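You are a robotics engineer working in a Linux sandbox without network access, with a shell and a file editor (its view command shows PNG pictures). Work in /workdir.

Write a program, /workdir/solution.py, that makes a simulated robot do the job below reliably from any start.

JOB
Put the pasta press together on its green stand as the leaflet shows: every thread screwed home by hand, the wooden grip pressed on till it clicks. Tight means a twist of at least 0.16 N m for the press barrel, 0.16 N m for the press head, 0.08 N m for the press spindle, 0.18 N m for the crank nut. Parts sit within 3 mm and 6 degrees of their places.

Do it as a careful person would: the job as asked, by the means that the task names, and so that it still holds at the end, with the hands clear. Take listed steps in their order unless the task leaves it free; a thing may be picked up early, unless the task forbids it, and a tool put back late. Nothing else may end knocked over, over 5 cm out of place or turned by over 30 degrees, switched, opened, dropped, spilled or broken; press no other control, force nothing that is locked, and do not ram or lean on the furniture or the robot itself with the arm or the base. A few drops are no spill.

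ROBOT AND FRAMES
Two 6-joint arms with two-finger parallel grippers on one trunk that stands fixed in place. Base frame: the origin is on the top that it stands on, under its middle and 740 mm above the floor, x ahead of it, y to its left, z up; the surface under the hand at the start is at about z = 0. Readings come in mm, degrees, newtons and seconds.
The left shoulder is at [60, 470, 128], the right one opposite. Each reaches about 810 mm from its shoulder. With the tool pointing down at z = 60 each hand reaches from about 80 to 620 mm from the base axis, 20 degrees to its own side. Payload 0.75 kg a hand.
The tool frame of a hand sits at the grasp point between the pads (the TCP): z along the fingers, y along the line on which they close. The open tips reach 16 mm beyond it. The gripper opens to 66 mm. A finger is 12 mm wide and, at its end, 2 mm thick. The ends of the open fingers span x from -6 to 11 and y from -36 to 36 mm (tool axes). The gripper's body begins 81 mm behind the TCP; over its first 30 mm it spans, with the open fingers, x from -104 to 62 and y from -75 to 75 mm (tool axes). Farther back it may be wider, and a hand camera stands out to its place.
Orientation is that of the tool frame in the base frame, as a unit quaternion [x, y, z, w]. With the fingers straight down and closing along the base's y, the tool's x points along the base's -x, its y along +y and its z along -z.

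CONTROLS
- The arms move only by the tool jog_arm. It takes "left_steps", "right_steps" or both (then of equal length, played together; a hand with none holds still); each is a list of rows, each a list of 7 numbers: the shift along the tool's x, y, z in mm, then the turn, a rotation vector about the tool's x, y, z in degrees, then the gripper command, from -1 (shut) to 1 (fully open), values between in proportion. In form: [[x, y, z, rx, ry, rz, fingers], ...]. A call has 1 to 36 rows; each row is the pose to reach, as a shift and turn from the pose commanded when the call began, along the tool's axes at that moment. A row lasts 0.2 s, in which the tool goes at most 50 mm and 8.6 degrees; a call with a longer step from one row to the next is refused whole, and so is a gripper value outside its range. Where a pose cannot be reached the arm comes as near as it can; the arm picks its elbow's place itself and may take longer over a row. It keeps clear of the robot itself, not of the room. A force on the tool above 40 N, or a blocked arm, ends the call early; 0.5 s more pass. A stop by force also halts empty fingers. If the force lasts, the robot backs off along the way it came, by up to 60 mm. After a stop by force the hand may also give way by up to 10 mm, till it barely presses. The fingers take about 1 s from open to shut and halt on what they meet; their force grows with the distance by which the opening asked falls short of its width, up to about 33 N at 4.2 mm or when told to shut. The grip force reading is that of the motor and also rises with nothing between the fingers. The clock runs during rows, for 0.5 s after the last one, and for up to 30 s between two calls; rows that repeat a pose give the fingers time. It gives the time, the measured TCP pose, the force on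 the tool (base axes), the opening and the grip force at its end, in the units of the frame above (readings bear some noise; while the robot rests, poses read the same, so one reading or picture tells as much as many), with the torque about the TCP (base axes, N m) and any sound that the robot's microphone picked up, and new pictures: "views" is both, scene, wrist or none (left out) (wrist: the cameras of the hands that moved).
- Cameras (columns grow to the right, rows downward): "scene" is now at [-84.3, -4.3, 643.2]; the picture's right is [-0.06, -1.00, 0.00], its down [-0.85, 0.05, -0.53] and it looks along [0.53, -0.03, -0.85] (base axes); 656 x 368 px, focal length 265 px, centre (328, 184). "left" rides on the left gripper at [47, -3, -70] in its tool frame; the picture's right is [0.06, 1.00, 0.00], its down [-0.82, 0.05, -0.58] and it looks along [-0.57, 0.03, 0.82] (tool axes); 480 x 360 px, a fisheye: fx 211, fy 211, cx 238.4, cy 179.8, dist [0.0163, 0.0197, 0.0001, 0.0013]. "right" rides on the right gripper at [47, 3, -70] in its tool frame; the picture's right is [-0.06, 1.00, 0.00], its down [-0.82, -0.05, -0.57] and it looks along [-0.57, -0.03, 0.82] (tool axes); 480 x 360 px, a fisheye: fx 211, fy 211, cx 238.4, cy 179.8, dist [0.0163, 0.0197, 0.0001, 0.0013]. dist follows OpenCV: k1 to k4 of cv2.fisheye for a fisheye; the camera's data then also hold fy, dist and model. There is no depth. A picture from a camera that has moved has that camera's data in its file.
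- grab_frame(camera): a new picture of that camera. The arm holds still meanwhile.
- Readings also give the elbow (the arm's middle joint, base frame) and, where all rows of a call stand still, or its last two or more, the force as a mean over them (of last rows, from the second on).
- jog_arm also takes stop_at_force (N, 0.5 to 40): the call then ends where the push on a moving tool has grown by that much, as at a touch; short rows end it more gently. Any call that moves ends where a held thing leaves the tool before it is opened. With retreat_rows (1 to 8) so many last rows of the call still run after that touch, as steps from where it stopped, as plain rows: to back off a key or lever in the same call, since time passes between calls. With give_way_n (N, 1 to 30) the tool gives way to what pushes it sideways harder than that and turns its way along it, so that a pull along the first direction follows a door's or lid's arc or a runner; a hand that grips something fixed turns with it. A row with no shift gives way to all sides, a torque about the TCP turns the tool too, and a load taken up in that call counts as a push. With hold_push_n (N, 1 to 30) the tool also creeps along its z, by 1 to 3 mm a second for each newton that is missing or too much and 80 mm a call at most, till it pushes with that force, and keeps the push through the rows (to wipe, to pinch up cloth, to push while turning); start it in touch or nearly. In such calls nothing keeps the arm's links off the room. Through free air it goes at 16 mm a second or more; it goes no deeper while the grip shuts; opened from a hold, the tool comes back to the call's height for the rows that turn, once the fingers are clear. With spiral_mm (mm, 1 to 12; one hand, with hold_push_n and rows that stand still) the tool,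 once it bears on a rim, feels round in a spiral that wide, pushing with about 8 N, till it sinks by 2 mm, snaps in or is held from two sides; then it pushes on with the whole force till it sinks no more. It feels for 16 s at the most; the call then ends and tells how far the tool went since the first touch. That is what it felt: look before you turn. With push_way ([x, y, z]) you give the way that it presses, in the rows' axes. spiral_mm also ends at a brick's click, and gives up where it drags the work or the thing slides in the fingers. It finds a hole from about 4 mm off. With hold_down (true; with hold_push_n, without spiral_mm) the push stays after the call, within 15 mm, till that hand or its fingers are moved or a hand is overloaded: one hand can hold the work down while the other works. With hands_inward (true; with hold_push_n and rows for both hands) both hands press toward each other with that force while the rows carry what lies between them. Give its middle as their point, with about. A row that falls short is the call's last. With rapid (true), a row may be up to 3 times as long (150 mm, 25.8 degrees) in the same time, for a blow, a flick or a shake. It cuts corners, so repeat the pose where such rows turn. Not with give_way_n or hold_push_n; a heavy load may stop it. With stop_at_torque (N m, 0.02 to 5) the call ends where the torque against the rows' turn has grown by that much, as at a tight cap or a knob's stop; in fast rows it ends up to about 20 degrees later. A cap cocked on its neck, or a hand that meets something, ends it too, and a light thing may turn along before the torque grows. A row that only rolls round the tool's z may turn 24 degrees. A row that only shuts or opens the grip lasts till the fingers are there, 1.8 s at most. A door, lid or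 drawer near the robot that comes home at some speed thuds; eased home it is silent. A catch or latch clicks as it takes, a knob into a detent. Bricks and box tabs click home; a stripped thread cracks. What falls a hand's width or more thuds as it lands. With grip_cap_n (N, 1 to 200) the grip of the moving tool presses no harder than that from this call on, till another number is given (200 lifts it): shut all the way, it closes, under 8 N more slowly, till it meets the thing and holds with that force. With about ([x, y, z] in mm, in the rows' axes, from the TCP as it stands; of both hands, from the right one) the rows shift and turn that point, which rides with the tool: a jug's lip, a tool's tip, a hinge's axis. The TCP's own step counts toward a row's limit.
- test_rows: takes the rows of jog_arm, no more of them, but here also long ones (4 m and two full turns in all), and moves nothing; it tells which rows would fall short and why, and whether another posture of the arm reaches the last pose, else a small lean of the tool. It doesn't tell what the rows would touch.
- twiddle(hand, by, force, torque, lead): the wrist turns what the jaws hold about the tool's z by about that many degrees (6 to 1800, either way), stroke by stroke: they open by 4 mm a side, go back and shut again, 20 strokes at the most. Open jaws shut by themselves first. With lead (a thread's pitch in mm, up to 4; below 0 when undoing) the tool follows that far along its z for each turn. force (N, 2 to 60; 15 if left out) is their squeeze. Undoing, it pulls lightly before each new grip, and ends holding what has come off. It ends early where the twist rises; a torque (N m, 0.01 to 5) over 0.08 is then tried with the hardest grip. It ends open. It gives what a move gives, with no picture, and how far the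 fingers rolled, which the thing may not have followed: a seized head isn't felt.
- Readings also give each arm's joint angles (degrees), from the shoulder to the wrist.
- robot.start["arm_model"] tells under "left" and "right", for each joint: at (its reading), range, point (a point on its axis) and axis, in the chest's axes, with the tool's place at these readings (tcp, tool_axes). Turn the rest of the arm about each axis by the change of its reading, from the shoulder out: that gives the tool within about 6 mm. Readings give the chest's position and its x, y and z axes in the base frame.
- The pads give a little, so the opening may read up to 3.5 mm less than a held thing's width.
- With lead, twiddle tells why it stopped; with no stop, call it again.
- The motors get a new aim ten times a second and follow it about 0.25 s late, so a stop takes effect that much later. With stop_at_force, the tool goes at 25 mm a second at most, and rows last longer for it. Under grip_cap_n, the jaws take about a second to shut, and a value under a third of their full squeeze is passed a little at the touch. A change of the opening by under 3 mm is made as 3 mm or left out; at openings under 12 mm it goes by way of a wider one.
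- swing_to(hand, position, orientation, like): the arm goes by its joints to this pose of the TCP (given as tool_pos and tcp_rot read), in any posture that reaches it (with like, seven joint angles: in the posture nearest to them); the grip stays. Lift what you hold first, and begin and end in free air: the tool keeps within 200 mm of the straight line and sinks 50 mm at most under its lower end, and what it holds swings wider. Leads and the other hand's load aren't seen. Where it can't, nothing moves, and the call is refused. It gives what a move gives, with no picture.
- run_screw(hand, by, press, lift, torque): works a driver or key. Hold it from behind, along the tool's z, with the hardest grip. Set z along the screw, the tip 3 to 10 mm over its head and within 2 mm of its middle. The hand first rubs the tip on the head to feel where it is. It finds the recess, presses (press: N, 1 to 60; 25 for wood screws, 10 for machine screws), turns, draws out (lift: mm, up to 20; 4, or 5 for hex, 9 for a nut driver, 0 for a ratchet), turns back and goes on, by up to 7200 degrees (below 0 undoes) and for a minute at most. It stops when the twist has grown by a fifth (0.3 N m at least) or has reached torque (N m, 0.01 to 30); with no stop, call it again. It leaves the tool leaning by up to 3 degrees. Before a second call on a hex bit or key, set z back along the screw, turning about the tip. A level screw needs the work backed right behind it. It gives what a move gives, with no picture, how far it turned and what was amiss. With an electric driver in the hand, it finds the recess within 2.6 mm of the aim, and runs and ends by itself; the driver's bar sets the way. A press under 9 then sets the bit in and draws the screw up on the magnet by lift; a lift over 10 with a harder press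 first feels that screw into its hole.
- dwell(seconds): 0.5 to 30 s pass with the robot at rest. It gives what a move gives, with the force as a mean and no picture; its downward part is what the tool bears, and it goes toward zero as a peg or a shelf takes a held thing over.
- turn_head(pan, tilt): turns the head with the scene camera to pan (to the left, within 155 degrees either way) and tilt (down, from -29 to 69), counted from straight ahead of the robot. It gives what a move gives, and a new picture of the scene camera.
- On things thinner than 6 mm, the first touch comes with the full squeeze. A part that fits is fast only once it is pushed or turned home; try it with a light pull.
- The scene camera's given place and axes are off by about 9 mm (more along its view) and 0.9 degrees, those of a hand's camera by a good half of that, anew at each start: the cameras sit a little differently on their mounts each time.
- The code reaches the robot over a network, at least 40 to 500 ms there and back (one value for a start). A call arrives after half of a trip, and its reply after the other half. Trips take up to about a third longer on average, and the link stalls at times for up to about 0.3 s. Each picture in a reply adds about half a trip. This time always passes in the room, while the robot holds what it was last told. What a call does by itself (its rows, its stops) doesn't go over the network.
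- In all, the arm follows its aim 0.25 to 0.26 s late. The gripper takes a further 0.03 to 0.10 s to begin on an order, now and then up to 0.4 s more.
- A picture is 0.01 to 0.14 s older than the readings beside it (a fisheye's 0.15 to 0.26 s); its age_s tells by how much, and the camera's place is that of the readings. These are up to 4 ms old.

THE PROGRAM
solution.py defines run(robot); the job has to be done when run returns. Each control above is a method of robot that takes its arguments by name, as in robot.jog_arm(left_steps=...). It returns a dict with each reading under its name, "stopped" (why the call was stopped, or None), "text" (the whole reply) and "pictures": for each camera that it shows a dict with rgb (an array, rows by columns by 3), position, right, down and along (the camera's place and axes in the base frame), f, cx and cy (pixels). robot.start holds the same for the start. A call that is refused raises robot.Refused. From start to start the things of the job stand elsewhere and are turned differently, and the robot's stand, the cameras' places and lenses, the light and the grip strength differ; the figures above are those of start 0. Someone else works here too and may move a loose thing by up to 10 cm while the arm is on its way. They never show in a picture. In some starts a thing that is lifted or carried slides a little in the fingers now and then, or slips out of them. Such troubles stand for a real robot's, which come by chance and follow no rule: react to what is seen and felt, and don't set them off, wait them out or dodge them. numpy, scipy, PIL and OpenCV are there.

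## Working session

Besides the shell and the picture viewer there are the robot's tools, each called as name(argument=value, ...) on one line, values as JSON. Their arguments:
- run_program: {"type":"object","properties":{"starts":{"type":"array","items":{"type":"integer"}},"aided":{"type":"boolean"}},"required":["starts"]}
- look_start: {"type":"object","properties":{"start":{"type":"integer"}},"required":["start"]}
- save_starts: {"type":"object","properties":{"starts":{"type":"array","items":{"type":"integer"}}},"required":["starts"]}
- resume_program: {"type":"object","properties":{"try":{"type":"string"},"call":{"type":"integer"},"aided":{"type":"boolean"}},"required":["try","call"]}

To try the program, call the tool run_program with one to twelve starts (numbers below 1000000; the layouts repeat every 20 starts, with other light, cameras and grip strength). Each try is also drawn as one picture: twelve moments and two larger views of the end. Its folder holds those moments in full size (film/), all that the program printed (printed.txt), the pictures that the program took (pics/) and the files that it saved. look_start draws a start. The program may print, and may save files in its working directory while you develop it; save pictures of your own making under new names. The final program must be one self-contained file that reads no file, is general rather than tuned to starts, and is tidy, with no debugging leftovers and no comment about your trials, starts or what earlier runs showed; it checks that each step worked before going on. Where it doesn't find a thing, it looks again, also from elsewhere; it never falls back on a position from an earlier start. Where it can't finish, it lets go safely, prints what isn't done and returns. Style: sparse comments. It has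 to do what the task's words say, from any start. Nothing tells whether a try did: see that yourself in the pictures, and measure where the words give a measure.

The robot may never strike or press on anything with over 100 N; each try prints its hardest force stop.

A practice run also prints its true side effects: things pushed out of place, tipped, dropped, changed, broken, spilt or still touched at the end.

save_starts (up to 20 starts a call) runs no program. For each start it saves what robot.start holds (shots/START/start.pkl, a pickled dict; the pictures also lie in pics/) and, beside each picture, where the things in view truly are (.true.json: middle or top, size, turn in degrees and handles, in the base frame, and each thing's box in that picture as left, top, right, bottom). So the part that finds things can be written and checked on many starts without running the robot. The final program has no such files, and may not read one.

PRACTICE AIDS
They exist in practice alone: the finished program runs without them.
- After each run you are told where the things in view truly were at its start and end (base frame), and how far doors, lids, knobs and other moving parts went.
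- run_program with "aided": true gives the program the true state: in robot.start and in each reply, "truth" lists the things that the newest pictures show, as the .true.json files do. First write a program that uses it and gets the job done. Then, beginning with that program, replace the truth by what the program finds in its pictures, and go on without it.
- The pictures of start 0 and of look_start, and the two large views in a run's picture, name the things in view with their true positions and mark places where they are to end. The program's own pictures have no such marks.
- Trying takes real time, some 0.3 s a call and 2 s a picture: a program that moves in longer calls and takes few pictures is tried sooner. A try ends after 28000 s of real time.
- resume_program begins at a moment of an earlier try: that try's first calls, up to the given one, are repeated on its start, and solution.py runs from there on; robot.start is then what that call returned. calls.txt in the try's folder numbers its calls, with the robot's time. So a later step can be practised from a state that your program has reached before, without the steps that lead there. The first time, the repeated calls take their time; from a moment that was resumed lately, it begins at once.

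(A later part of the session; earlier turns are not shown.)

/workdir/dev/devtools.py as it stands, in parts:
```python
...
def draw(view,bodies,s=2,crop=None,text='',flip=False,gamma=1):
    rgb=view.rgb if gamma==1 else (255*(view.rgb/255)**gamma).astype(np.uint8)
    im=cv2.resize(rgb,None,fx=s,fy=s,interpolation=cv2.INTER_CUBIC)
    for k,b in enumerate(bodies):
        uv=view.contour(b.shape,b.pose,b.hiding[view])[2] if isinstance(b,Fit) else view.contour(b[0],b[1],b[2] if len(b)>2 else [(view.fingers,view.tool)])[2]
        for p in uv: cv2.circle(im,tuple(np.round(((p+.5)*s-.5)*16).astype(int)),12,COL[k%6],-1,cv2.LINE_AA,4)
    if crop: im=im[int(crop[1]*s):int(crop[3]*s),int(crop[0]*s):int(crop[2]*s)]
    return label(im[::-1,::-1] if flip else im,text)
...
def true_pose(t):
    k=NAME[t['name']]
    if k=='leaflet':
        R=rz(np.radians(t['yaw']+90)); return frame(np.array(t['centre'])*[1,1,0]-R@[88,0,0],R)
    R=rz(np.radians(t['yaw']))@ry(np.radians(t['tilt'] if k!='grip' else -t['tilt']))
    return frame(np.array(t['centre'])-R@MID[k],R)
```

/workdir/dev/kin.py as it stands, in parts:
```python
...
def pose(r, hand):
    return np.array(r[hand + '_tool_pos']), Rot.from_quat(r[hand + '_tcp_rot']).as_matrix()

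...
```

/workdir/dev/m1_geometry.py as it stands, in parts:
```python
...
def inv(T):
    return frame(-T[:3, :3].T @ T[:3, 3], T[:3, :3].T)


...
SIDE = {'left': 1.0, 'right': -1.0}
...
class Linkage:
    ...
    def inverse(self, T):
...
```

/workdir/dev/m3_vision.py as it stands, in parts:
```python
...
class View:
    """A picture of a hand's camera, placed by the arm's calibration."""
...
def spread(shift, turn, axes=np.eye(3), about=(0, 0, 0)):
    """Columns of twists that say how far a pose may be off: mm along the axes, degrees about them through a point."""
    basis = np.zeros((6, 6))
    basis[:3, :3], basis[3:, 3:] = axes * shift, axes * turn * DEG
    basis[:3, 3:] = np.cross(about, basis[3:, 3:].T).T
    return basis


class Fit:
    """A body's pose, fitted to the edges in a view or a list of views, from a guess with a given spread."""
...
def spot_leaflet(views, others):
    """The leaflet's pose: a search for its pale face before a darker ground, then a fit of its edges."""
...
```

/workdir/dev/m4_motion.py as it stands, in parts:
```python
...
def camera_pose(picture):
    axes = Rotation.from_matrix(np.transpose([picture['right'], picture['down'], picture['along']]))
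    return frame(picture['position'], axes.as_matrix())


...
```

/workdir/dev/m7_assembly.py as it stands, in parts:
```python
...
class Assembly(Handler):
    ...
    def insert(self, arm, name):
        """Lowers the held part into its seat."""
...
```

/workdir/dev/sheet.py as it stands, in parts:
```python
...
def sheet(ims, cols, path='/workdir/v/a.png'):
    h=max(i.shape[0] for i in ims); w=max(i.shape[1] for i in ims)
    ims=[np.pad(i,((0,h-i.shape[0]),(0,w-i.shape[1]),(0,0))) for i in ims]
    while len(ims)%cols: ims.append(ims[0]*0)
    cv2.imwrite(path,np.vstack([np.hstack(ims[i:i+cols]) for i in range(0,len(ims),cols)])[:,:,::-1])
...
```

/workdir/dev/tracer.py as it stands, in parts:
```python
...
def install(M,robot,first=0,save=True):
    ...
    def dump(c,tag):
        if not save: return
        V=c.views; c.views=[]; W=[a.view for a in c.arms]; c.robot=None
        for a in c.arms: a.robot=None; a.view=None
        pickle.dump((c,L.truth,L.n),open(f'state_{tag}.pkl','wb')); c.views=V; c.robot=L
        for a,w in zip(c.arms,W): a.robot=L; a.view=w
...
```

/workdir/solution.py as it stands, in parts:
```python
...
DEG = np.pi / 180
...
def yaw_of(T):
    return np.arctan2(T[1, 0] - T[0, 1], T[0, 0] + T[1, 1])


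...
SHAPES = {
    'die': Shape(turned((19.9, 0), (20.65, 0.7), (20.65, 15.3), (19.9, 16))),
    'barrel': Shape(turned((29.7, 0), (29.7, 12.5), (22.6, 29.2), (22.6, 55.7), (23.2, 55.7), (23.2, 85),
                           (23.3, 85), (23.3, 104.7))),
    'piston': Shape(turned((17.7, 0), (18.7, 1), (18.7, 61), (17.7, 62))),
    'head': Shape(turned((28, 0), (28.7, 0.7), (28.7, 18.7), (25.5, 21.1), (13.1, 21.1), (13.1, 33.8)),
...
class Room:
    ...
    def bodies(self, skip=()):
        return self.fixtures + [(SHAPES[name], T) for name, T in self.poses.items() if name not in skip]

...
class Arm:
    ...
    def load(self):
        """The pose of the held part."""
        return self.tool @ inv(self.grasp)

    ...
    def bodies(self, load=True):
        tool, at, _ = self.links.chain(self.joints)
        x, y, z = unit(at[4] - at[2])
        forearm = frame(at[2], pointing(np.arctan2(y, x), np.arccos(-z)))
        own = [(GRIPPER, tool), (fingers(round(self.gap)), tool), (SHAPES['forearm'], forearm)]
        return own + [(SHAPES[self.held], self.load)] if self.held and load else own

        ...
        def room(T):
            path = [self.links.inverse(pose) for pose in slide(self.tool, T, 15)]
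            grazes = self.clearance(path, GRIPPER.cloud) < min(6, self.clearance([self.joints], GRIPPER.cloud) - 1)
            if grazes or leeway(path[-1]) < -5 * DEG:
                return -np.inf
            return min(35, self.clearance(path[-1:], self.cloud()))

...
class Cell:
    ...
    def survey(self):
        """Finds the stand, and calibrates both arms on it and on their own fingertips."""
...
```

run_program(starts=[1012,1013,1014,1015,1016,1017,1018,1019,1020,1021,1022,1023])

```text
start 1012: the program ran to its end; ended at 1596 s after 612 calls; force stops 0; side effects: none; picture: runs/070_start1012/film.png
truly, at the start (base frame, mm): spaghetti die middle [425.0, 201.0, 8.0], turned 12.0 degrees; blue piston middle [431.0, 76.0, 31.0], turned 0.0 degrees; press crank middle [310.0, -228.0, 17.0], turned -79.0 degrees; press barrel middle [360.0, 354.0, 27.0], turned 71.0 degrees; press head middle [154.0, 35.0, 17.0], turned 176.0 degrees; press spindle middle [168.0, 212.0, 13.0], turned 126.0 degrees; crank nut middle [482.0, -41.0, 7.0], turned 66.0 degrees; wooden crank grip middle [222.0, -112.0, 12.0], turned -63.0 degrees; spindle holder middle [370.0, -70.0, 16.0], turned -90.0 degrees; pasta press leaflet middle [615.0, 62.0, 133.0], turned -89.0 degrees
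truly, at the end (base frame, mm): press crank middle [333.0, 63.0, 244.0], turned -26.0 degrees; press barrel middle [300.0, 80.0, 136.0], turned -103.0 degrees; press head middle [300.0, 80.0, 194.0], turned -167.0 degrees; press spindle middle [300.0, 80.0, 212.0], turned 64.0 degrees; crank nut middle [482.0, -41.0, 7.0], turned 66.0 degrees; wooden crank grip middle [222.0, -112.0, 12.0], turned -63.0 degrees; spindle holder middle [370.0, -70.0, 16.0], turned -90.0 degrees
Setback: the die is not where it was.
Setback: the die is not where it was.
Setback: the die slipped out of the fingers.
Setback: the die slipped out of the fingers.
Setback: the spindle is not where it was.
Stopped: the nut is nowhere to be seen. Not done: nut, grip.

start 1013: the program ran to its end; ended at 1214 s after 571 calls; force stops 0; side effects: none; picture: runs/070_start1013/film.png
truly, at the start (base frame, mm): spaghetti die middle [315.0, 231.0, 8.0], turned 102.0 degrees; blue piston middle [413.0, 117.0, 31.0], turned -52.0 degrees; press crank middle [268.0, -269.0, 17.0], turned -172.0 degrees; press barrel middle [428.0, 1.0, 27.0], turned -59.0 degrees; press head middle [184.0, 26.0, 17.0], turned 180.0 degrees; press spindle middle [442.0, -109.0, 13.0], turned 144.0 degrees; crank nut middle [455.0, -289.0, 7.0], turned 5.0 degrees; wooden crank grip middle [124.0, -93.0, 12.0], turned -2.0 degrees; spindle holder middle [370.0, -170.0, 16.0], turned -90.0 degrees; pasta press leaflet middle [608.0, -39.0, 133.0], turned -92.0 degrees
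truly, at the end (base frame, mm): press crank middle [320.0, 10.0, 246.0], turned 57.0 degrees; press barrel middle [300.0, -20.0, 136.0], turned 1.0 degrees; press head middle [300.0, -20.0, 194.0], turned -145.0 degrees; press spindle middle [300.0, -20.0, 212.0], turned -123.0 degrees; crank nut middle [300.0, -20.0, 248.0], turned 55.0 degrees; wooden crank grip middle [341.0, 43.0, 267.0], turned -90.0 degrees; spindle holder middle [370.0, -170.0, 16.0], turned -90.0 degrees
The pasta press is put together.

start 1014: the program ran to its end; ended at 1432 s after 587 calls; force stops 0; side effects: none; picture: runs/070_start1014/film.png
truly, at the start (base frame, mm): spaghetti die middle [244.0, 242.0, 8.0], turned -169.0 degrees; blue piston middle [65.0, 61.0, 31.0], turned -93.0 degrees; press crank middle [146.0, -41.0, 17.0], turned 145.0 degrees; press barrel middle [248.0, 324.0, 27.0], turned 180.0 degrees; press head middle [349.0, 221.0, 17.0], turned -87.0 degrees; press spindle middle [166.0, 66.0, 13.0], turned -147.0 degrees; crank nut middle [402.0, -187.0, 7.0], turned 160.0 degrees; wooden crank grip middle [424.0, -240.0, 12.0], turned -1.0 degrees; spindle holder middle [370.0, -120.0, 16.0], turned -90.0 degrees; pasta press leaflet middle [605.0, 61.0, 133.0], turned -89.0 degrees
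truly, at the end (base frame, mm): press crank middle [325.0, 56.0, 246.0], turned 46.0 degrees; press barrel middle [300.0, 30.0, 136.0], turned -114.0 degrees; press head middle [300.0, 30.0, 194.0], turned -137.0 degrees; press spindle middle [300.0, 30.0, 212.0], turned -43.0 degrees; crank nut middle [300.0, 30.0, 248.0], turned 136.0 degrees; wooden crank grip middle [353.0, 85.0, 267.0], turned -119.0 degrees; spindle holder middle [370.0, -120.0, 16.0], turned -90.0 degrees
The pasta press is put together.

start 1015: the program ran to its end; ended at 1417 s after 589 calls; force stops 0; side effects: none; picture: runs/070_start1015/film.png
truly, at the start (base frame, mm): spaghetti die middle [430.0, 111.0, 8.0], turned 112.0 degrees; blue piston middle [118.0, 223.0, 31.0], turned -95.0 degrees; press crank middle [134.0, -123.0, 17.0], turned 54.0 degrees; press barrel middle [349.0, 445.0, 27.0], turned 103.0 degrees; press head middle [153.0, 82.0, 17.0], turned 153.0 degrees; press spindle middle [237.0, 304.0, 13.0], turned -76.0 degrees; crank nut middle [41.0, 88.0, 7.0], turned -79.0 degrees; wooden crank grip middle [405.0, -219.0, 12.0], turned -5.0 degrees; spindle holder middle [370.0, -20.0, 16.0], turned -90.0 degrees; pasta press leaflet middle [578.0, 133.0, 133.0], turned -92.0 degrees
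truly, at the end (base frame, mm): press crank middle [324.0, 102.0, 246.0], turned -49.0 degrees; press barrel middle [300.0, 130.0, 136.0], turned -98.0 degrees; press head middle [300.0, 130.0, 194.0], turned 159.0 degrees; press spindle middle [300.0, 130.0, 212.0], turned 42.0 degrees; crank nut middle [300.0, 130.0, 248.0], turned 45.0 degrees; wooden crank grip middle [350.0, 72.0, 267.0], turned -126.0 degrees
Setback: the die slipped out of the fingers.
Setback: the piston is not where it was.
The pasta press is put together.

start 1016: the program ran to its end; ended at 1290 s after 557 calls; force stops 0; side effects: none; picture: runs/070_start1016/film.png
truly, at the start (base frame, mm): spaghetti die middle [185.0, 126.0, 8.0], turned -51.0 degrees; blue piston middle [334.0, 158.0, 31.0], turned 129.0 degrees; press crank middle [103.0, -225.0, 17.0], turned -76.0 degrees; press barrel middle [135.0, -50.0, 27.0], turned 119.0 degrees; press head middle [273.0, 233.0, 17.0], turned 2.0 degrees; press spindle middle [247.0, -257.0, 13.0], turned -157.0 degrees; crank nut middle [442.0, -32.0, 7.0], turned -48.0 degrees; wooden crank grip middle [235.0, -166.0, 12.0], turned 165.0 degrees; spindle holder middle [370.0, -170.0, 16.0], turned -90.0 degrees; pasta press leaflet middle [600.0, -120.0, 133.0], turned -94.0 degrees
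truly, at the end (base frame, mm): press crank middle [314.0, -53.0, 246.0], turned -67.0 degrees; press barrel middle [300.0, -20.0, 136.0], turned 20.0 degrees; press head middle [300.0, -20.0, 194.0], turned 12.0 degrees; press spindle middle [300.0, -20.0, 212.0], turned 113.0 degrees; crank nut middle [300.0, -20.0, 248.0], turned -76.0 degrees; wooden crank grip middle [329.0, -90.0, 267.0], turned -108.0 degrees; spindle holder middle [370.0, -170.0, 16.0], turned -90.0 degrees
Setback: the fingers missed the nut.
The pasta press is put together.

start 1017: the program ran to its end; ended at 1373 s after 578 calls; force stops 0; side effects: none; picture: runs/070_start1017/film.png
truly, at the start (base frame, mm): spaghetti die middle [126.0, -28.0, 8.0], turned 75.0 degrees; blue piston middle [217.0, 324.0, 31.0], turned -149.0 degrees; press crank middle [213.0, -205.0, 17.0], turned -76.0 degrees; press barrel middle [340.0, 248.0, 27.0], turned -142.0 degrees; press head middle [105.0, 156.0, 17.0], turned -30.0 degrees; press spindle middle [263.0, -355.0, 13.0], turned 143.0 degrees; crank nut middle [185.0, -11.0, 7.0], turned 69.0 degrees; wooden crank grip middle [407.0, -294.0, 12.0], turned 169.0 degrees; spindle holder middle [370.0, -120.0, 16.0], turned -90.0 degrees; pasta press leaflet middle [541.0, 85.0, 133.0], turned -91.0 degrees
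truly, at the end (base frame, mm): press crank middle [296.0, -6.0, 246.0], turned -96.0 degrees; press barrel middle [300.0, 30.0, 136.0], turned -12.0 degrees; press head middle [300.0, 30.0, 194.0], turned -54.0 degrees; press spindle middle [300.0, 30.0, 212.0], turned 85.0 degrees; crank nut middle [300.0, 30.0, 248.0], turned 45.0 degrees; wooden crank grip middle [292.0, -46.0, 267.0], turned -113.0 degrees; spindle holder middle [370.0, -120.0, 16.0], turned -90.0 degrees
Setback: the head slipped out of the fingers.
The pasta press is put together.

start 1018: the program ran to its end; ended at 1434 s after 637 calls; force stops 0; side effects: none; picture: runs/070_start1018/film.png
truly, at the start (base frame, mm): spaghetti die middle [292.0, 173.0, 8.0], turned -112.0 degrees; blue piston middle [151.0, 231.0, 31.0], turned -161.0 degrees; press crank middle [221.0, 79.0, 17.0], turned 155.0 degrees; press barrel middle [289.0, 284.0, 27.0], turned 17.0 degrees; press head middle [241.0, -23.0, 17.0], turned 117.0 degrees; press spindle middle [261.0, -297.0, 13.0], turned -6.0 degrees; crank nut middle [365.0, 139.0, 7.0], turned -134.0 degrees; wooden crank grip middle [495.0, -172.0, 12.0], turned 175.0 degrees; spindle holder middle [420.0, -170.0, 16.0], turned -90.0 degrees; pasta press leaflet middle [646.0, -60.0, 133.0], turned -87.0 degrees
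truly, at the end (base frame, mm): press crank middle [360.0, 15.0, 246.0], turned 73.0 degrees; press barrel middle [350.0, -20.0, 136.0], turned -14.0 degrees; press head middle [350.0, -20.0, 194.0], turned 105.0 degrees; press spindle middle [350.0, -20.0, 212.0], turned 75.0 degrees; crank nut middle [350.0, -20.0, 248.0], turned -48.0 degrees; wooden crank grip middle [372.0, 53.0, 267.0], turned 104.0 degrees; spindle holder middle [420.0, -170.0, 16.0], turned -90.0 degrees
Setback: the die is not where it was.
Setback: the spindle is not where it was.
The pasta press is put together.

start 1019: the program ran to its end; ended at 1569 s after 739 calls; force stops 0; side effects: none; picture: runs/070_start1019/film.png
truly, at the start (base frame, mm): spaghetti die middle [278.0, 111.0, 8.0], turned 75.0 degrees; blue piston middle [193.0, -75.0, 31.0], turned -20.0 degrees; press crank middle [465.0, 22.0, 17.0], turned 112.0 degrees; press barrel middle [431.0, 154.0, 27.0], turned -76.0 degrees; press head middle [158.0, 153.0, 17.0], turned -108.0 degrees; press spindle middle [426.0, -98.0, 12.0], turned -19.0 degrees; crank nut middle [234.0, -308.0, 7.0], turned 57.0 degrees; wooden crank grip middle [216.0, -153.0, 12.0], turned 68.0 degrees; spindle holder middle [420.0, -170.0, 16.0], turned -90.0 degrees; pasta press leaflet middle [623.0, 25.0, 133.0], turned -93.0 degrees
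truly, at the end (base frame, mm): press crank middle [348.0, 16.0, 246.0], turned 93.0 degrees; press barrel middle [350.0, -20.0, 136.0], turned -5.0 degrees; press head middle [350.0, -20.0, 194.0], turned -130.0 degrees; press spindle middle [350.0, -20.0, 212.0], turned 94.0 degrees; crank nut middle [350.0, -20.0, 248.0], turned -53.0 degrees; wooden crank grip middle [346.0, 56.0, 267.0], turned 129.0 degrees; spindle holder middle [420.0, -171.0, 16.0], turned -90.0 degrees
Setback: the spindle is not where it was.
Setback: the die is not where it was.
Setback: the die slipped out of the fingers.
Setback: the die has slid far in the fingers.
The pasta press is put together.

start 1020: the program ran to its end; ended at 1890 s after 759 calls; force stops 0; side effects: none; picture: runs/070_start1020/film.png
truly, at the start (base frame, mm): spaghetti die middle [434.0, 326.0, 8.0], turned 26.0 degrees; blue piston middle [279.0, 239.0, 31.0], turned -145.0 degrees; press crank middle [485.0, -53.0, 17.0], turned -72.0 degrees; press barrel middle [202.0, 147.0, 27.0], turned 4.0 degrees; press head middle [200.0, -122.0, 17.0], turned 103.0 degrees; press spindle middle [467.0, 89.0, 13.0], turned -24.0 degrees; crank nut middle [429.0, -314.0, 7.0], turned 126.0 degrees; wooden crank grip middle [187.0, -266.0, 12.0], turned 170.0 degrees; spindle holder middle [420.0, -170.0, 16.0], turned -90.0 degrees; pasta press leaflet middle [641.0, -103.0, 133.0], turned -88.0 degrees
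truly, at the end (base frame, mm): press crank middle [360.0, -55.0, 246.0], turned -74.0 degrees; press barrel middle [350.0, -20.0, 136.0], turned -13.0 degrees; press head middle [350.0, -20.0, 194.0], turned 105.0 degrees; press spindle middle [350.0, -20.0, 212.0], turned 17.0 degrees; crank nut middle [350.0, -20.0, 248.0], turned 98.0 degrees; wooden crank grip middle [371.0, -93.0, 267.0], turned -128.0 degrees; spindle holder middle [420.0, -170.0, 16.0], turned -90.0 degrees
Setback: the piston slipped out of the fingers.
Setback: the spindle is not where it was.
Setback: the spindle is not where it was.
Setback: the spindle slipped out of the fingers.
The pasta press is put together.

start 1021: the program ran to its end; ended at 1332 s after 586 calls; force stops 0; side effects: none; picture: runs/070_start1021/film.png
truly, at the start (base frame, mm): spaghetti die middle [367.0, 308.0, 8.0], turned 45.0 degrees; blue piston middle [239.0, -33.0, 31.0], turned -123.0 degrees; press crank middle [97.0, -129.0, 17.0], turned -97.0 degrees; press barrel middle [486.0, 39.0, 27.0], turned -167.0 degrees; press head middle [226.0, 132.0, 17.0], turned 117.0 degrees; press spindle middle [219.0, -219.0, 13.0], turned 117.0 degrees; crank nut middle [520.0, -179.0, 7.0], turned -18.0 degrees; wooden crank grip middle [291.0, -210.0, 12.0], turned 73.0 degrees; spindle holder middle [420.0, -70.0, 16.0], turned -90.0 degrees; pasta press leaflet middle [664.0, -10.0, 133.0], turned -90.0 degrees
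truly, at the end (base frame, mm): press crank middle [378.0, 56.0, 246.0], turned -41.0 degrees; press barrel middle [350.0, 80.0, 136.0], turned 92.0 degrees; press head middle [350.0, 80.0, 194.0], turned 127.0 degrees; press spindle middle [350.0, 80.0, 212.0], turned 50.0 degrees; crank nut middle [350.0, 80.0, 248.0], turned -90.0 degrees; wooden crank grip middle [407.0, 30.0, 267.0], turned -131.0 degrees
Setback: the crank is not where it was.
The pasta press is put together.

start 1022: the program ran to its end; ended at 1266 s after 566 calls; force stops 0; side effects: none; picture: runs/070_start1022/film.png
truly, at the start (base frame, mm): spaghetti die middle [334.0, -194.0, 8.0], turned 149.0 degrees; blue piston middle [387.0, 290.0, 31.0], turned -100.0 degrees; press crank middle [139.0, -44.0, 17.0], turned 32.0 degrees; press barrel middle [413.0, 133.0, 27.0], turned -166.0 degrees; press head middle [133.0, 230.0, 17.0], turned 157.0 degrees; press spindle middle [293.0, 156.0, 13.0], turned 58.0 degrees; crank nut middle [537.0, -203.0, 7.0], turned 82.0 degrees; wooden crank grip middle [115.0, -127.0, 12.0], turned -92.0 degrees; spindle holder middle [420.0, -170.0, 16.0], turned -90.0 degrees; pasta press leaflet middle [612.0, 80.0, 133.0], turned -83.0 degrees
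truly, at the end (base frame, mm): press crank middle [382.0, -2.0, 246.0], turned 29.0 degrees; press barrel middle [350.0, -20.0, 136.0], turned -101.0 degrees; press head middle [350.0, -20.0, 194.0], turned -84.0 degrees; press spindle middle [350.0, -20.0, 212.0], turned -61.0 degrees; crank nut middle [350.0, -20.0, 248.0], turned 81.0 degrees; wooden crank grip middle [416.0, 17.0, 267.0], turned -118.0 degrees; spindle holder middle [420.0, -170.0, 16.0], turned -90.0 degrees
Setback: the piston is not where it was.
The pasta press is put together.

start 1023: the program ran to its end; ended at 1497 s after 680 calls; force stops 0; side effects: none; picture: runs/070_start1023/film.png
truly, at the start (base frame, mm): spaghetti die middle [101.0, 27.0, 8.0], turned 102.0 degrees; blue piston middle [245.0, 131.0, 31.0], turned 92.0 degrees; press crank middle [396.0, -296.0, 17.0], turned -37.0 degrees; press barrel middle [381.0, 187.0, 27.0], turned 4.0 degrees; press head middle [237.0, 215.0, 17.0], turned 19.0 degrees; press spindle middle [325.0, -161.0, 13.0], turned 158.0 degrees; crank nut middle [449.0, 55.0, 7.0], turned -21.0 degrees; wooden crank grip middle [225.0, 44.0, 12.0], turned 55.0 degrees; spindle holder middle [420.0, -120.0, 16.0], turned -90.0 degrees; pasta press leaflet middle [580.0, -43.0, 133.0], turned -90.0 degrees
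truly, at the end (base frame, mm): press crank middle [361.0, 65.0, 246.0], turned 73.0 degrees; press barrel middle [350.0, 30.0, 136.0], turned -87.0 degrees; press head middle [350.0, 30.0, 194.0], turned -23.0 degrees; press spindle middle [350.0, 30.0, 212.0], turned -17.0 degrees; crank nut middle [350.0, 30.0, 248.0], turned 38.0 degrees; wooden crank grip middle [373.0, 102.0, 267.0], turned 174.0 degrees; spindle holder middle [420.0, -120.0, 16.0], turned -90.0 degrees
Setback: the spindle is not where it was.
Setback: the spindle slipped out of the fingers.
Setback: the spindle slipped out of the fingers.
Setback: the nut slipped out of the fingers.
Setback: the grip is not where it was.
The pasta press is put together.
```

View /workdir/runs/070_start1012/film.png

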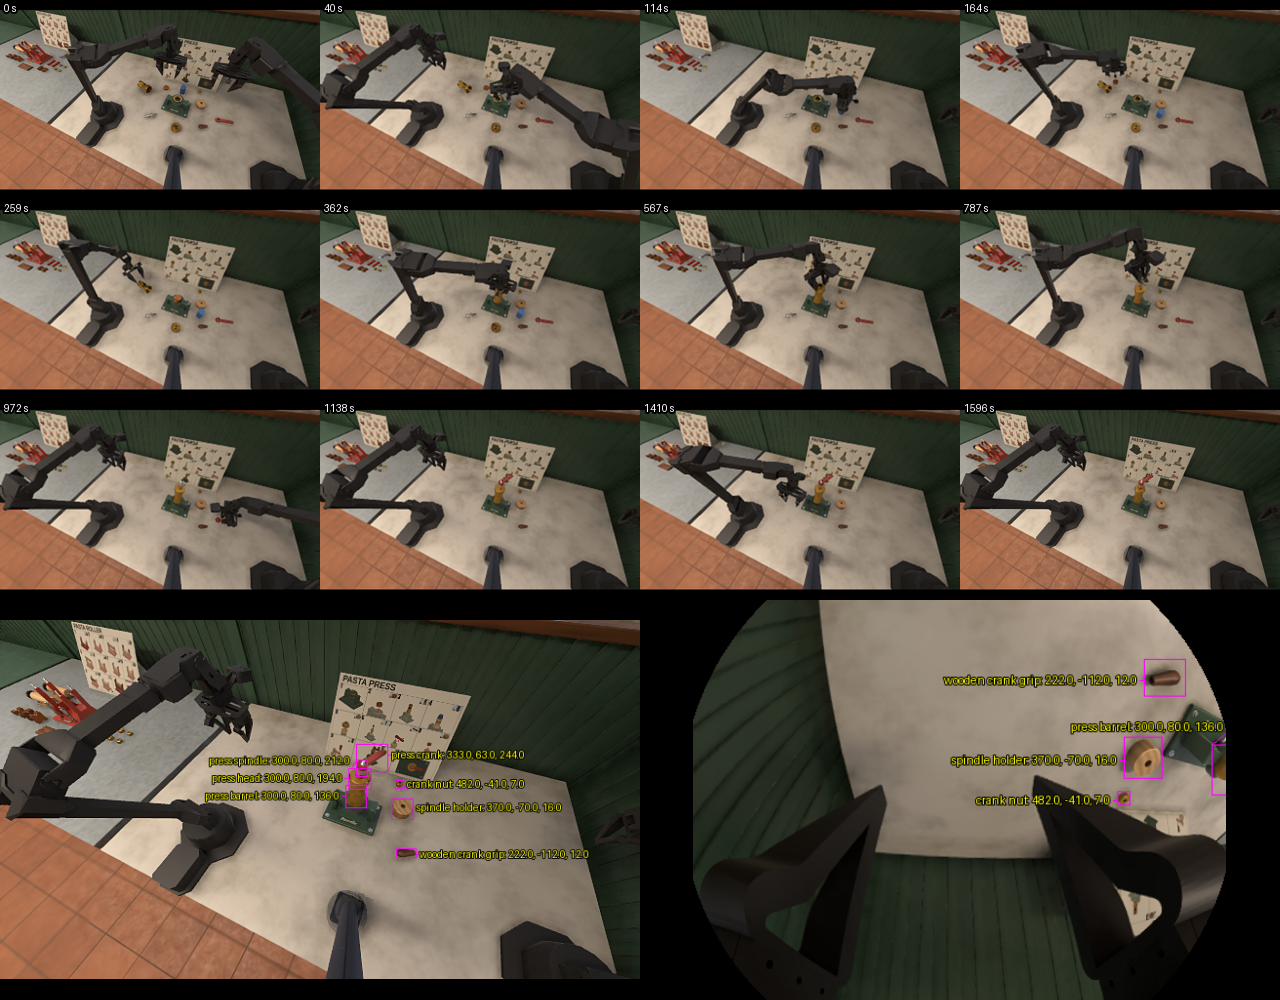

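```bash
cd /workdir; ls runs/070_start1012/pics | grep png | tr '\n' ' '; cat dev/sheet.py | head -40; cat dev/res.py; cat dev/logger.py
```

```text
000_left.png 000_right.png 000_scene.png 002_left.png 004_left.png 005_left.png 008_right.png 009_right.png 011_right.png 012_right.png 014_right.png 015_right.png 016_right.png 018_right.png 019_right.png 021_right.png 024_left.png 026_left.png 027_left.png 031_left.png 032_left.png 033_left.png 035_left.png 036_left.png 038_left.png 044_left.png 047_left.png 052_left.png 053_left.png 057_left.png 061_left.png 062_left.png 067_left.png 072_left.png 073_left.png 074_left.png 076_left.png 077_left.png 078_left.png 087_left.png 089_left.png 093_left.png 095_left.png 096_left.png 097_left.png 099_left.png 100_left.png 106_left.png 108_left.png 109_right.png 111_right.png 113_left.png 114_right.png 123_left.png 124_right.png 126_left.png 129_left.png 131_left.png 136_left.png 137_left.png 139_right.png 140_right.png 144_left.png 145_right.png 156_left.png 157_right.png 159_left.png 225_left.png 226_left.png 227_left.png 232_left.png 233_left.png 235_right.png 236_right.png 238_left.png 239_right.png 246_left.png 247_right.png 250_left.png 254_left.png 255_left.png 259_left.png 260_left.png 261_right.png 263_right.png 265_left.png 266_right.png 275_left.png 276_right.png 278_left.png 338_left.png 339_left.png 340_left.png 350_left.png 351_left.png 356_left.png 357_left.png 361_left.png 362_left.png 363_left.png 365_left.png 367_right.png 368_right.png 375_right.png 376_right.png 377_left.png 379_left.png 381_right.png 382_left.png 390_right.png 391_left.png 393_right.png 468_left.png 469_left.png 470_left.png 471_left.png 472_left.png 474_right.png 475_right.png 487_right.png 488_right.png 493_right.png 496_left.png 497_left.png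 503_left.png 504_left.png 505_right.png 507_right.png 510_left.png 511_right.png 520_left.png 521_right.png 524_left.png 525_right.png 527_left.png 536_left.png 537_left.png 539_right.png 542_left.png 543_left.png 544_left.png 545_left.png 546_left.png 547_left.png 548_left.png 549_left.png 551_right.png 553_left.png 556_right.png 558_left.png 560_right.png 561_right.png 563_left.png 564_left.png 565_left.png 566_left.png 567_left.png 569_right.png 570_right.png 572_left.png 575_right.png 577_left.png 579_right.png 580_right.png 582_left.png 583_left.png 585_right.png 586_right.png 587_right.png 588_right.png 589_right.png 591_left.png 595_right.png 596_right.png 598_left.png 599_left.png 600_left.png 601_left.png 603_right.png 604_right.png 606_left.png 608_right.png 609_right.png 611_right.png 613_right.png 615_left.png 616_left.png 618_left.png 620_right.png 622_left.png 624_right.png 626_left.png 629_right.png 630_right.png 632_left.png 633_left.png 634_left.png 636_right.png 637_right.png 639_left.png 640_left.png 642_right.png 644_left.png 647_right.png 649_left.png 651_right.png 653_left.png 654_left.png 656_right.png 657_right.png 659_left.png 660_left.png 662_right.png 663_right.png 665_right.png 667_left.png 669_right.png 670_right.png 671_right.png import sys; sys.path.insert(0,'/workdir/dev')
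from logger import load
import cv2, numpy as np
def sheet(ims, cols, path='/workdir/v/a.png'):
    h=max(i.shape[0] for i in ims); w=max(i.shape[1] for i in ims)
    ims=[np.pad(i,((0,h-i.shape[0]),(0,w-i.shape[1]),(0,0))) for i in ims]
    while len(ims)%cols: ims.append(ims[0]*0)
    cv2.imwrite(path,np.vstack([np.hstack(ims[i:i+cols]) for i in range(0,len(ims),cols)])[:,:,::-1])
def label(im,t):
    im=np.ascontiguousarray(im); cv2.putText(im,str(t),(4,16),0,0.5,(255,0,255),1,cv2.LINE_AA); return im
if __name__=='__main__':
    import argparse
    a=argparse.ArgumentParser(); a.add_argument('run',type=int); a.add_argument('-r',default='1:9999'); a.add_argument('-c',default='0,0,480,360')
    a.add_argument('-s',type=float,default=1); a.add_argument('-n',type=int,default=4); a.add_argument('-t',default=''); a.add_argument('-i',default=''); a.add_argument('-cam',default='')
    a=a.parse_args(); lo,hi=map(int,a.r.split(':')); x0,y0,x1,y1=map(int,a.c.split(',')); ims=[]
    for i,(n,kw,r,tag) in enumerate(load(a.run)):
        if lo<=i<=hi and a.t in tag and (not a.i or str(i) in a.i.split(',')):
            for c,p in (r.get('pictures') or {}).items():
                if a.cam and c!=a.cam: continue
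                im=cv2.resize(p['rgb'][y0:y1,x0:x1][::-1,::-1],None,fx=a.s,fy=a.s,interpolation=cv2.INTER_CUBIC)
                ims.append(label(im,f'{i} {c[0]} {tag}'))
    print(len(ims)); sheet(ims,a.n)
import sys; sys.path.insert(0, '/workdir/dev')
import m7_assembly as M, tracer as T
def go(robot,run,tag,names,tries=3):
    L=T.install(M,robot); c=T.restore(L,run,tag)
    try:
        for n in names: c.persist(c.mount,n,tries)
        print('ok')
    except (M.Trouble,M.DeadEnd) as e: print('stopped',e)
    c.withdraw()
import pickle, zlib
class Log:
    def __init__(self, robot, first=0):
        self._r = robot; self.start = robot.start; self.Refused = robot.Refused
        self._f = open('log.pkl', 'wb'); self.n = first; self.tag = ''; self.extra = None; self.truth = {}; self.last = robot.start
        self._put('start', {}, robot.start)
    def _put(self, name, kw, r):
        for t in r.get('truth') or []: self.truth[t['name']] = t
        pickle.dump((name, dict(kw, extra=self.extra, n=self.n), r, self.tag), self._f); self._f.flush()
    def __getattr__(self, name):
        if name.startswith('_'): raise AttributeError(name)
        def call(**kw):
            try:
                r = getattr(self._r, name)(**kw)
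            except self._r.Refused as e:
                self._put(name, kw, {'refused': str(e)}); raise
            self.n += 1
            if 't' in r: self.last = r
            self._put(name, kw, r)
            return r
        return call
def load(d):
    import glob
    if isinstance(d, int): d = sorted(glob.glob(f'/workdir/runs/{d:03d}_*'))[0]
    out = []
    with open(d + '/log.pkl', 'rb') as f:
        while True:
            try: out.append(pickle.load(f))
            except (EOFError, pickle.UnpicklingError): return out
```

```bash
cd /workdir; cat > dev/surv.py <<'EOF'
import sys; sys.path.insert(0, '/workdir/dev')
import pickle, numpy as np
import m7_assembly as M, tracer as T

def run(robot):
    L = T.install(M, robot); c = M.Assembly(L); c.survey()
    P = c.room.poses
    print('leaflet', P['leaflet'][:3, 3].round(), round(M.yaw_of(P['leaflet']) / M.DEG, 1), 'stand', P['stand'][:3, 3].round(), 'missing', [n for n in M.LOOSE if n not in P])
    c.robot = None
    for a in c.arms: a.robot = None
    pickle.dump((c, L.truth), open('cell.pkl', 'wb'))
EOF
cp dev/surv.py solution.py; cat dev/devtools.py | head -60
```

```text
import sys; sys.path.insert(0,'/workdir/dev')
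from m3_vision import *
from logger import load
from sheet import sheet, label
import pickle, time
np.set_printoptions(precision=2,suppress=True,linewidth=170)
def tool_of(r,h): return frame(r[h+'_tool_pos'],Rotation.from_quat(r[h+'_tcp_rot']).as_matrix())
def cam_of(p): return frame(p['position'],Rotation.from_matrix(np.array([p['right'],p['down'],p['along']]).T).as_matrix())
class FakeArm:
    def __init__(s,start,h):
        s.hand=h; s.held=None; s.errors=np.zeros(15); s.links=Linkage(h); s.mount=inv(tool_of(start,h))@cam_of(start['pictures'][h])
    def correct(s,e): s.errors=e; s.links=Linkage(s.hand,e[12:])
def views_of(run):
    L=load(run); A={h:FakeArm(L[0][2],h) for h in SIDE}; V=[]; truth={}
    for i,(n,kw,r,tag) in enumerate(L):
        if 't' in r: st=r
        for t in r.get('truth') or []: truth[t['name']]=t
        for h,p in (r.get('pictures') or {}).items():
            if h in SIDE and i:
                a=A[h]; a.read_joints=Linkage(h).inverse(tool_of(st,h)); a.gap=st[h+'_finger_gap']; v=View(a,p); v.i=i; v.tag=tag; v.truth=dict(truth); V.append(v)
    return A,V
COL=[(255,0,255),(0,255,255),(0,255,0),(255,255,0),(255,0,0),(0,0,255)]
def draw(view,bodies,s=2,crop=None,text='',flip=False,gamma=1):
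    rgb=view.rgb if gamma==1 else (255*(view.rgb/255)**gamma).astype(np.uint8)
    im=cv2.resize(rgb,None,fx=s,fy=s,interpolation=cv2.INTER_CUBIC)
    for k,b in enumerate(bodies):
        uv=view.contour(b.shape,b.pose,b.hiding[view])[2] if isinstance(b,Fit) else view.contour(b[0],b[1],b[2] if len(b)>2 else [(view.fingers,view.tool)])[2]
        for p in uv: cv2.circle(im,tuple(np.round(((p+.5)*s-.5)*16).astype(int)),12,COL[k%6],-1,cv2.LINE_AA,4)
    if crop: im=im[int(crop[1]*s):int(crop[3]*s),int(crop[0]*s):int(crop[2]*s)]
    return label(im[::-1,::-1] if flip else im,text)
NAME={'spaghetti die':'die','blue piston':'piston','press crank':'crank','press barrel':'barrel','press head':'head','crank nut':'nut','wooden crank grip':'grip','spindle holder':'holder','press spindle':'spindle','pasta press leaflet':'leaflet'}
MID=dict(die=(0,0,8),piston=(0,0,31),crank=(36.5,0,17),barrel=(0,0,52.5),head=(0,0,17),nut=(0,0,7),grip=(0,0,26),holder=(0,0,16),spindle=(0,0,42))
def true_pose(t):
    k=NAME[t['name']]
    if k=='leaflet':
        R=rz(np.radians(t['yaw']+90)); return frame(np.array(t['centre'])*[1,1,0]-R@[88,0,0],R)
    R=rz(np.radians(t['yaw']))@ry(np.radians(t['tilt'] if k!='grip' else -t['tilt']))
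    return frame(np.array(t['centre'])-R@MID[k],R)
```

run_program(starts=[1012], aided=true)

```text
start 1012: the program ran to its end; ended at 79 s after 24 calls; force stops 0; side effects: none; picture: runs/071_start1012/film.png
truly, at the start (base frame, mm): spaghetti die middle [425.0, 201.0, 8.0], turned 12.0 degrees; blue piston middle [431.0, 76.0, 31.0], turned 0.0 degrees; press crank middle [310.0, -228.0, 17.0], turned -79.0 degrees; press barrel middle [360.0, 354.0, 27.0], turned 71.0 degrees; press head middle [154.0, 35.0, 17.0], turned 176.0 degrees; press spindle middle [168.0, 212.0, 13.0], turned 126.0 degrees; crank nut middle [482.0, -41.0, 7.0], turned 66.0 degrees; wooden crank grip middle [222.0, -112.0, 12.0], turned -63.0 degrees; spindle holder middle [370.0, -70.0, 16.0], turned -90.0 degrees; pasta press leaflet middle [615.0, 62.0, 133.0], turned -89.0 degrees
truly, at the end (base frame, mm): spaghetti die middle [425.0, 201.0, 8.0], turned 12.0 degrees; blue piston middle [431.0, 76.0, 31.0], turned 0.0 degrees; press crank middle [310.0, -228.0, 17.0], turned -79.0 degrees; press barrel middle [360.0, 354.0, 27.0], turned 71.0 degrees; press head middle [154.0, 35.0, 17.0], turned 176.0 degrees; press spindle middle [168.0, 212.0, 13.0], turned 126.0 degrees; crank nut middle [482.0, -41.0, 7.0], turned 66.0 degrees; wooden crank grip middle [222.0, -112.0, 12.0], turned -63.0 degrees; spindle holder middle [370.0, -70.0, 16.0], turned -90.0 degrees; pasta press leaflet middle [615.0, 62.0, 133.0], turned -89.0 degrees
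leaflet [440.   0.   0.] 0.0 stand [302.  78.   0.] missing ['nut']
```

```bash
cd /workdir; cp dev/old/solution_070.py solution.py; cat > dev/t51.py <<'EOF'
import sys; sys.path.insert(0,'/workdir/dev')
import pickle, numpy as np, m7_assembly as M
from devtools import *
c,truth=pickle.load(open('/workdir/runs/071_start1012/cell.pkl','rb'))
V=c.views; others=c.room.bodies(['leaflet']); others=[b for b in others if b[0] in (SHAPES['stand'],SHAPES['mast'],SHAPES['foot'])]
TP=true_pose(truth['pasta press leaflet']); print(TP[:3,3],yaw_of(TP)/DEG)
ims=[]
for i,v in enumerate(V):
    f=Fit(v,SHAPES['leaflet'],TP,spread((8,8,.5),(.2,.5,3)),others,12)
    print(i,v.arm.hand,round(f.score,2),f.count,f.pose[:3,3],round(yaw_of(f.pose)/DEG,1))
    ims.append(draw(v,[f],1,text=str(i),flip=True,gamma=.7))
sheet(ims[:12],3)
import m3_vision as m3
old=m3.Fit
def F(*a,**k):
    f=old(*a,**k); print('  guess',a[2][:3,3],round(yaw_of(a[2])/DEG),round(f.score,2),f.count,f.pose[:3,3]); return f
m3.Fit=F
print(m3.spot_leaflet(V[:8],others))
EOF
python3 dev/t51.py
```

```text
[527.01  60.46   0.  ] 1.0
0 left 0.89 201 [524.64  57.54   0.96] 0.6
1 left 0.92 125 [526.65  58.56   1.03] 0.5
2 left 0.83 63 [529.49  60.38   0.01] 0.5
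3 right 0.57 124 [531.45  56.19   0.34] 3.0
4 right 0.86 112 [526.08  56.89   0.44] 0.7
5 right 0.95 39 [544.76  58.29   0.08] 0.4
6 right 0.59 89 [534.99  60.06   0.01] 3.2
7 right 1.0 54 [525.16  60.45  -0.01] 0.4
8 right 0.87 85 [525.39  66.48   0.04] 0.3
9 right 0.82 63 [533.21  48.69  -0.06] -0.4
10 right 0.79 155 [525.94  58.88   1.09] 0.8
11 right 0.85 155 [526.46  57.58   0.9 ] 0.7
12 right 0.92 102 [527.67  64.07   0.02] 0.3
13 left 0.71 138 [524.98  59.24   0.8 ] 0.3
14 left 0.89 94 [527.46  63.3    0.01] 0.1
15 left 0.86 143 [525.59  48.64   0.41] 2.9
16 left 0.6 60 [530.78  50.     0.12] 6.1
17 left 0.49 50 [527.16  60.48   0.  ] 6.8
18 left 0.84 29 [536.31  56.11   0.04] 1.0
19 left 0.89 84 [527.9   50.71   0.06] 1.0
  guess [548.  42.   0.] 10 0.54 190 [545.25  43.53   0.79]
  guess [548.  42.   0.] 10 0.59 123 [546.61  47.02   0.82]
  guess [548.  42.   0.] 10 0.59 63 [541.31  54.74  -0.02]
  guess [548.  42.   0.] 10 0.5 141 [534.63  54.93   0.2 ]
  guess [548.  42.   0.] 10 0.68 110 [531.9   55.23   0.38]
  guess [548.  42.   0.] 10 0.9 39 [544.11  57.67  -0.01]
  guess [548.  42.   0.] 10 0.44 86 [537.27  54.27   0.11]
  guess [548.  42.   0.] 10 0.49 50 [535.62  40.99  -0.05]
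None
```

View /workdir/v/a.png

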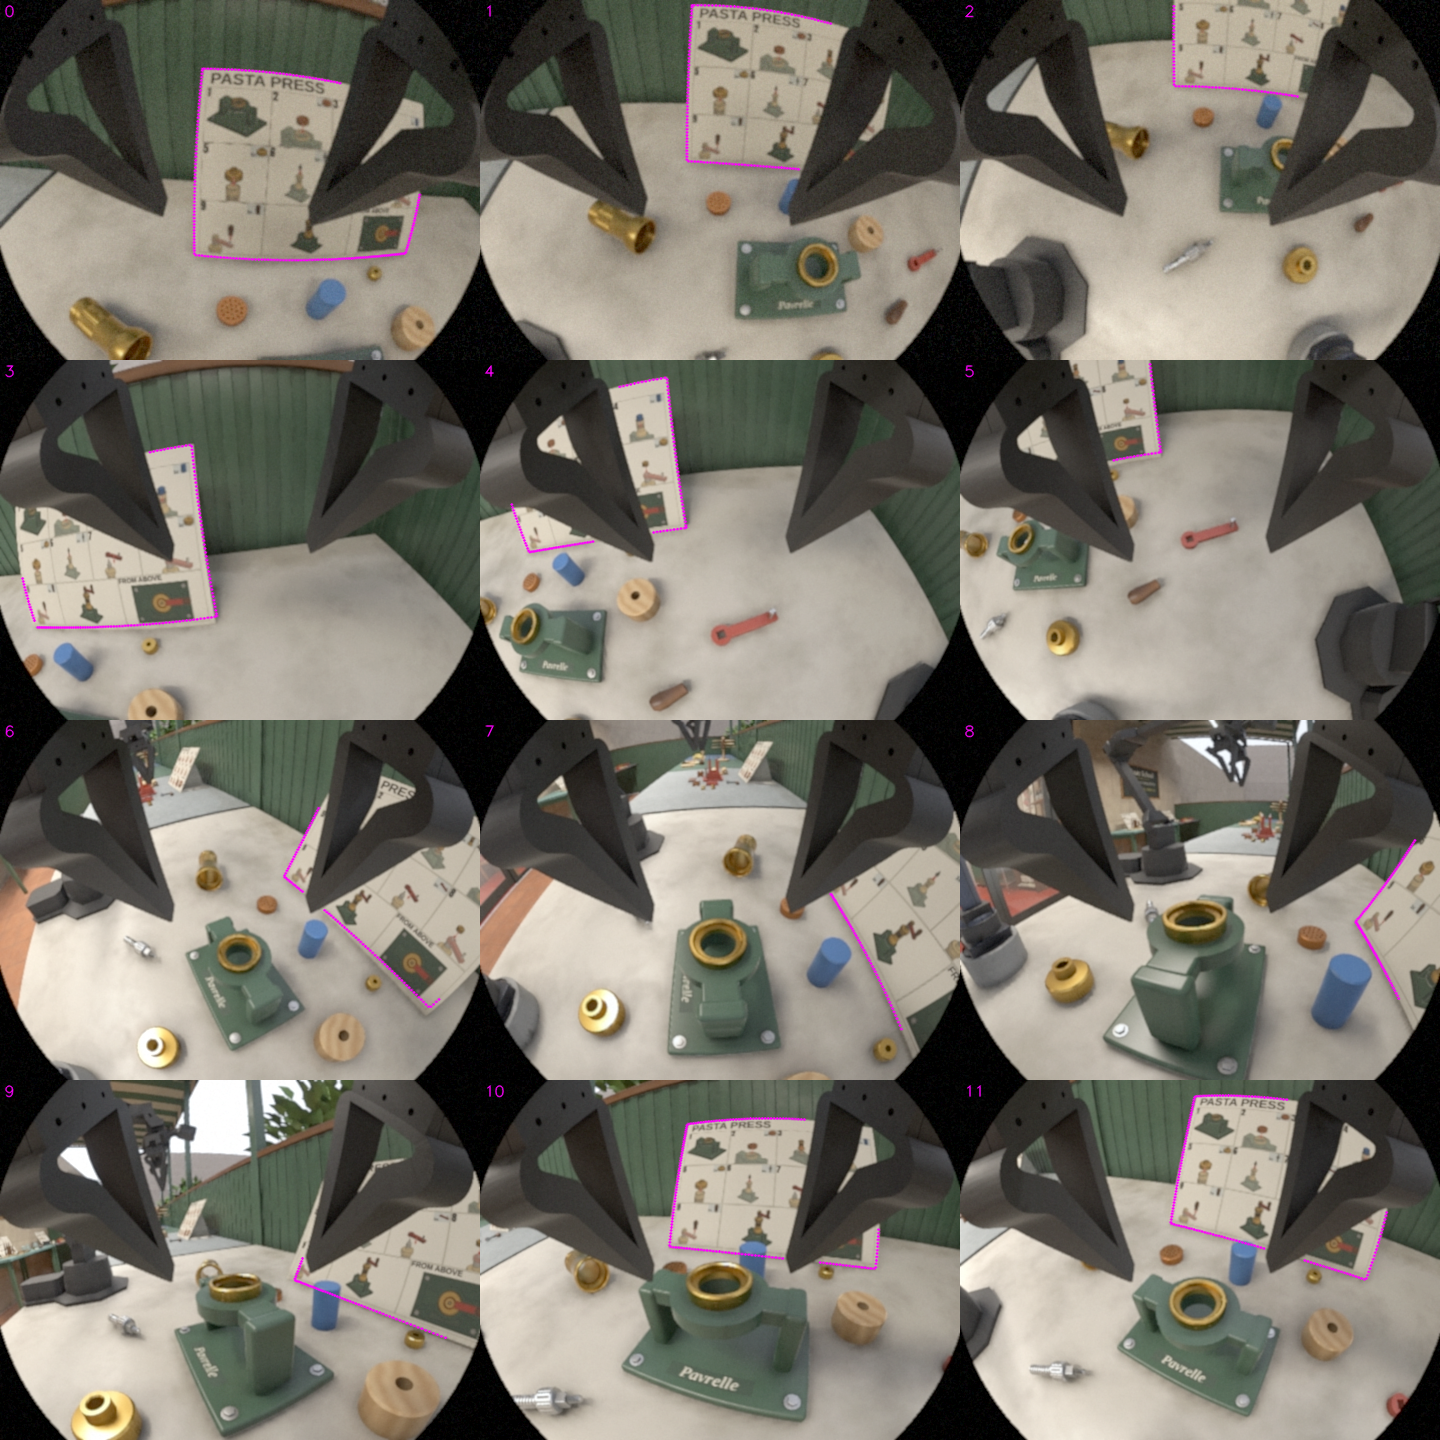

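```bash
cd /workdir; ls runs/*/state_survey.pkl | wc -l; nproc; cat > dev/t52.py <<'EOF'
"""collect survey views of all traced runs"""
import sys,glob,os; sys.path.insert(0,'/workdir/dev')
import pickle, numpy as np, m7_assembly as M
from devtools import *
def get(run):
    c,truth,n=pickle.load(open(run+'/state_survey.pkl','rb'))
    L=[]
    with open(run+'/log.pkl','rb') as f:
        while True:
            try: x=pickle.load(f)
            except Exception: break
            if x[1]['n']>n: break
            L.append(x)
    A={a.hand:a for a in c.arms}; V=[]
    for i,(nm,kw,r,tag) in enumerate(L):
        if 't' in r: st=r
        for h,p in (r.get('pictures') or {}).items():
            if h in SIDE and i:
                a=A[h]; a.read_joints=a.nominal.inverse(M.camera_pose(p)@inv(a.mount)); a.gap=st[h+'_finger_gap']; V.append(View(a,p))
    return c,truth,V
if __name__=='__main__':
    for run in sorted(glob.glob('/workdir/runs/*/state_survey.pkl')):
        c,truth,n=pickle.load(open(run,'rb')); t=truth.get('pasta press leaflet')
        if not t: print(run[14:-17],'no truth',c.room.poses['leaflet'][:2,3]); continue
        TP=true_pose(t); P=c.room.poses['leaflet']; d=P[:2,3]-TP[:2,3]; a=(yaw_of(P)-yaw_of(TP))/DEG
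        miss=[k for k in M.LOOSE if k not in c.room.poses]
        if np.abs(d).max()>9 or abs(a)>1.5 or miss: print(run[14:-17],d,round(a,1),miss)
EOF
python3 dev/t52.py
```

```text
77
2
035_start9 [ 3.87 -4.12] 1.6 []
038_start101 [12.68 -1.13] 1.8 []
038_start103 [15.63 -3.38] -1.9 []
043_start106 [10.52 -6.86] 0.4 []
043_start107 [ 3.49 -4.29] 1.6 []
043_start108 [ 4.3  -6.13] 1.8 []
043_start110 [10.99 -5.27] 0.6 []
043_start112 [ 9.39 -2.5 ] 0.1 []
045_start113 [ 9.1  -3.92] 1.3 []
045_start114 [ 5.6  -8.91] 3.8 []
045_start115 [9.93 3.86] 0.4 []
045_start116 [ 3.31 -3.03] 2.2 []
045_start117 [-13.01 -86.54] 1.0 []
045_start118 [ 1.14 -1.32] 2.3 []
049_start125 [  6.5  -10.33] 0.6 []
049_start126 [ 9.33 -5.82] 1.0 []
049_start127 [ 3.3  -4.36] 1.9 []
049_start133 [13.2  -5.15] 2.1 []
050_start140 [10.44 -6.95] 1.3 []
050_start141 [12.47 -0.97] 1.5 []
050_start142 [19.66 -3.17] 4.9 []
050_start143 [ 5.17 -5.58] 1.8 []
050_start145 [  4.04 -10.49] 0.5 []
054_start147 [ 1.31 -3.85] 1.6 []
054_start148 [ 6.33 -4.61] 1.9 []
054_start150 [ 9.48 -8.86] 1.7 []
055_start153 [14.83 -6.16] 1.5 []
055_start155 [28.04  6.32] 3.5 []
055_start156 [ 76.65 -16.31] -4.9 []
055_start157 [13.44  0.71] 1.3 []
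055_start158 [-0.09 -0.32] 2.5 []
055_start160 [11.28 -6.73] 1.7 []
055_start161 [13.21 -2.21] 1.5 []
056_start166 [11.11 -6.7 ] 1.0 []
056_start168 [ 5.44 -5.6 ] 2.1 []
064_start169 [10.53 -6.92] 4.0 []
064_start170 [11.18 -4.36] 1.0 []
064_start173 [11.65 -5.74] 1.9 []
064_start176 [ 54.89 -12.78] -2.1 []
064_start178 [ 2.49 -1.85] 2.3 []
071_start1012 [-87.01 -60.46] -1.0 ['nut']
```

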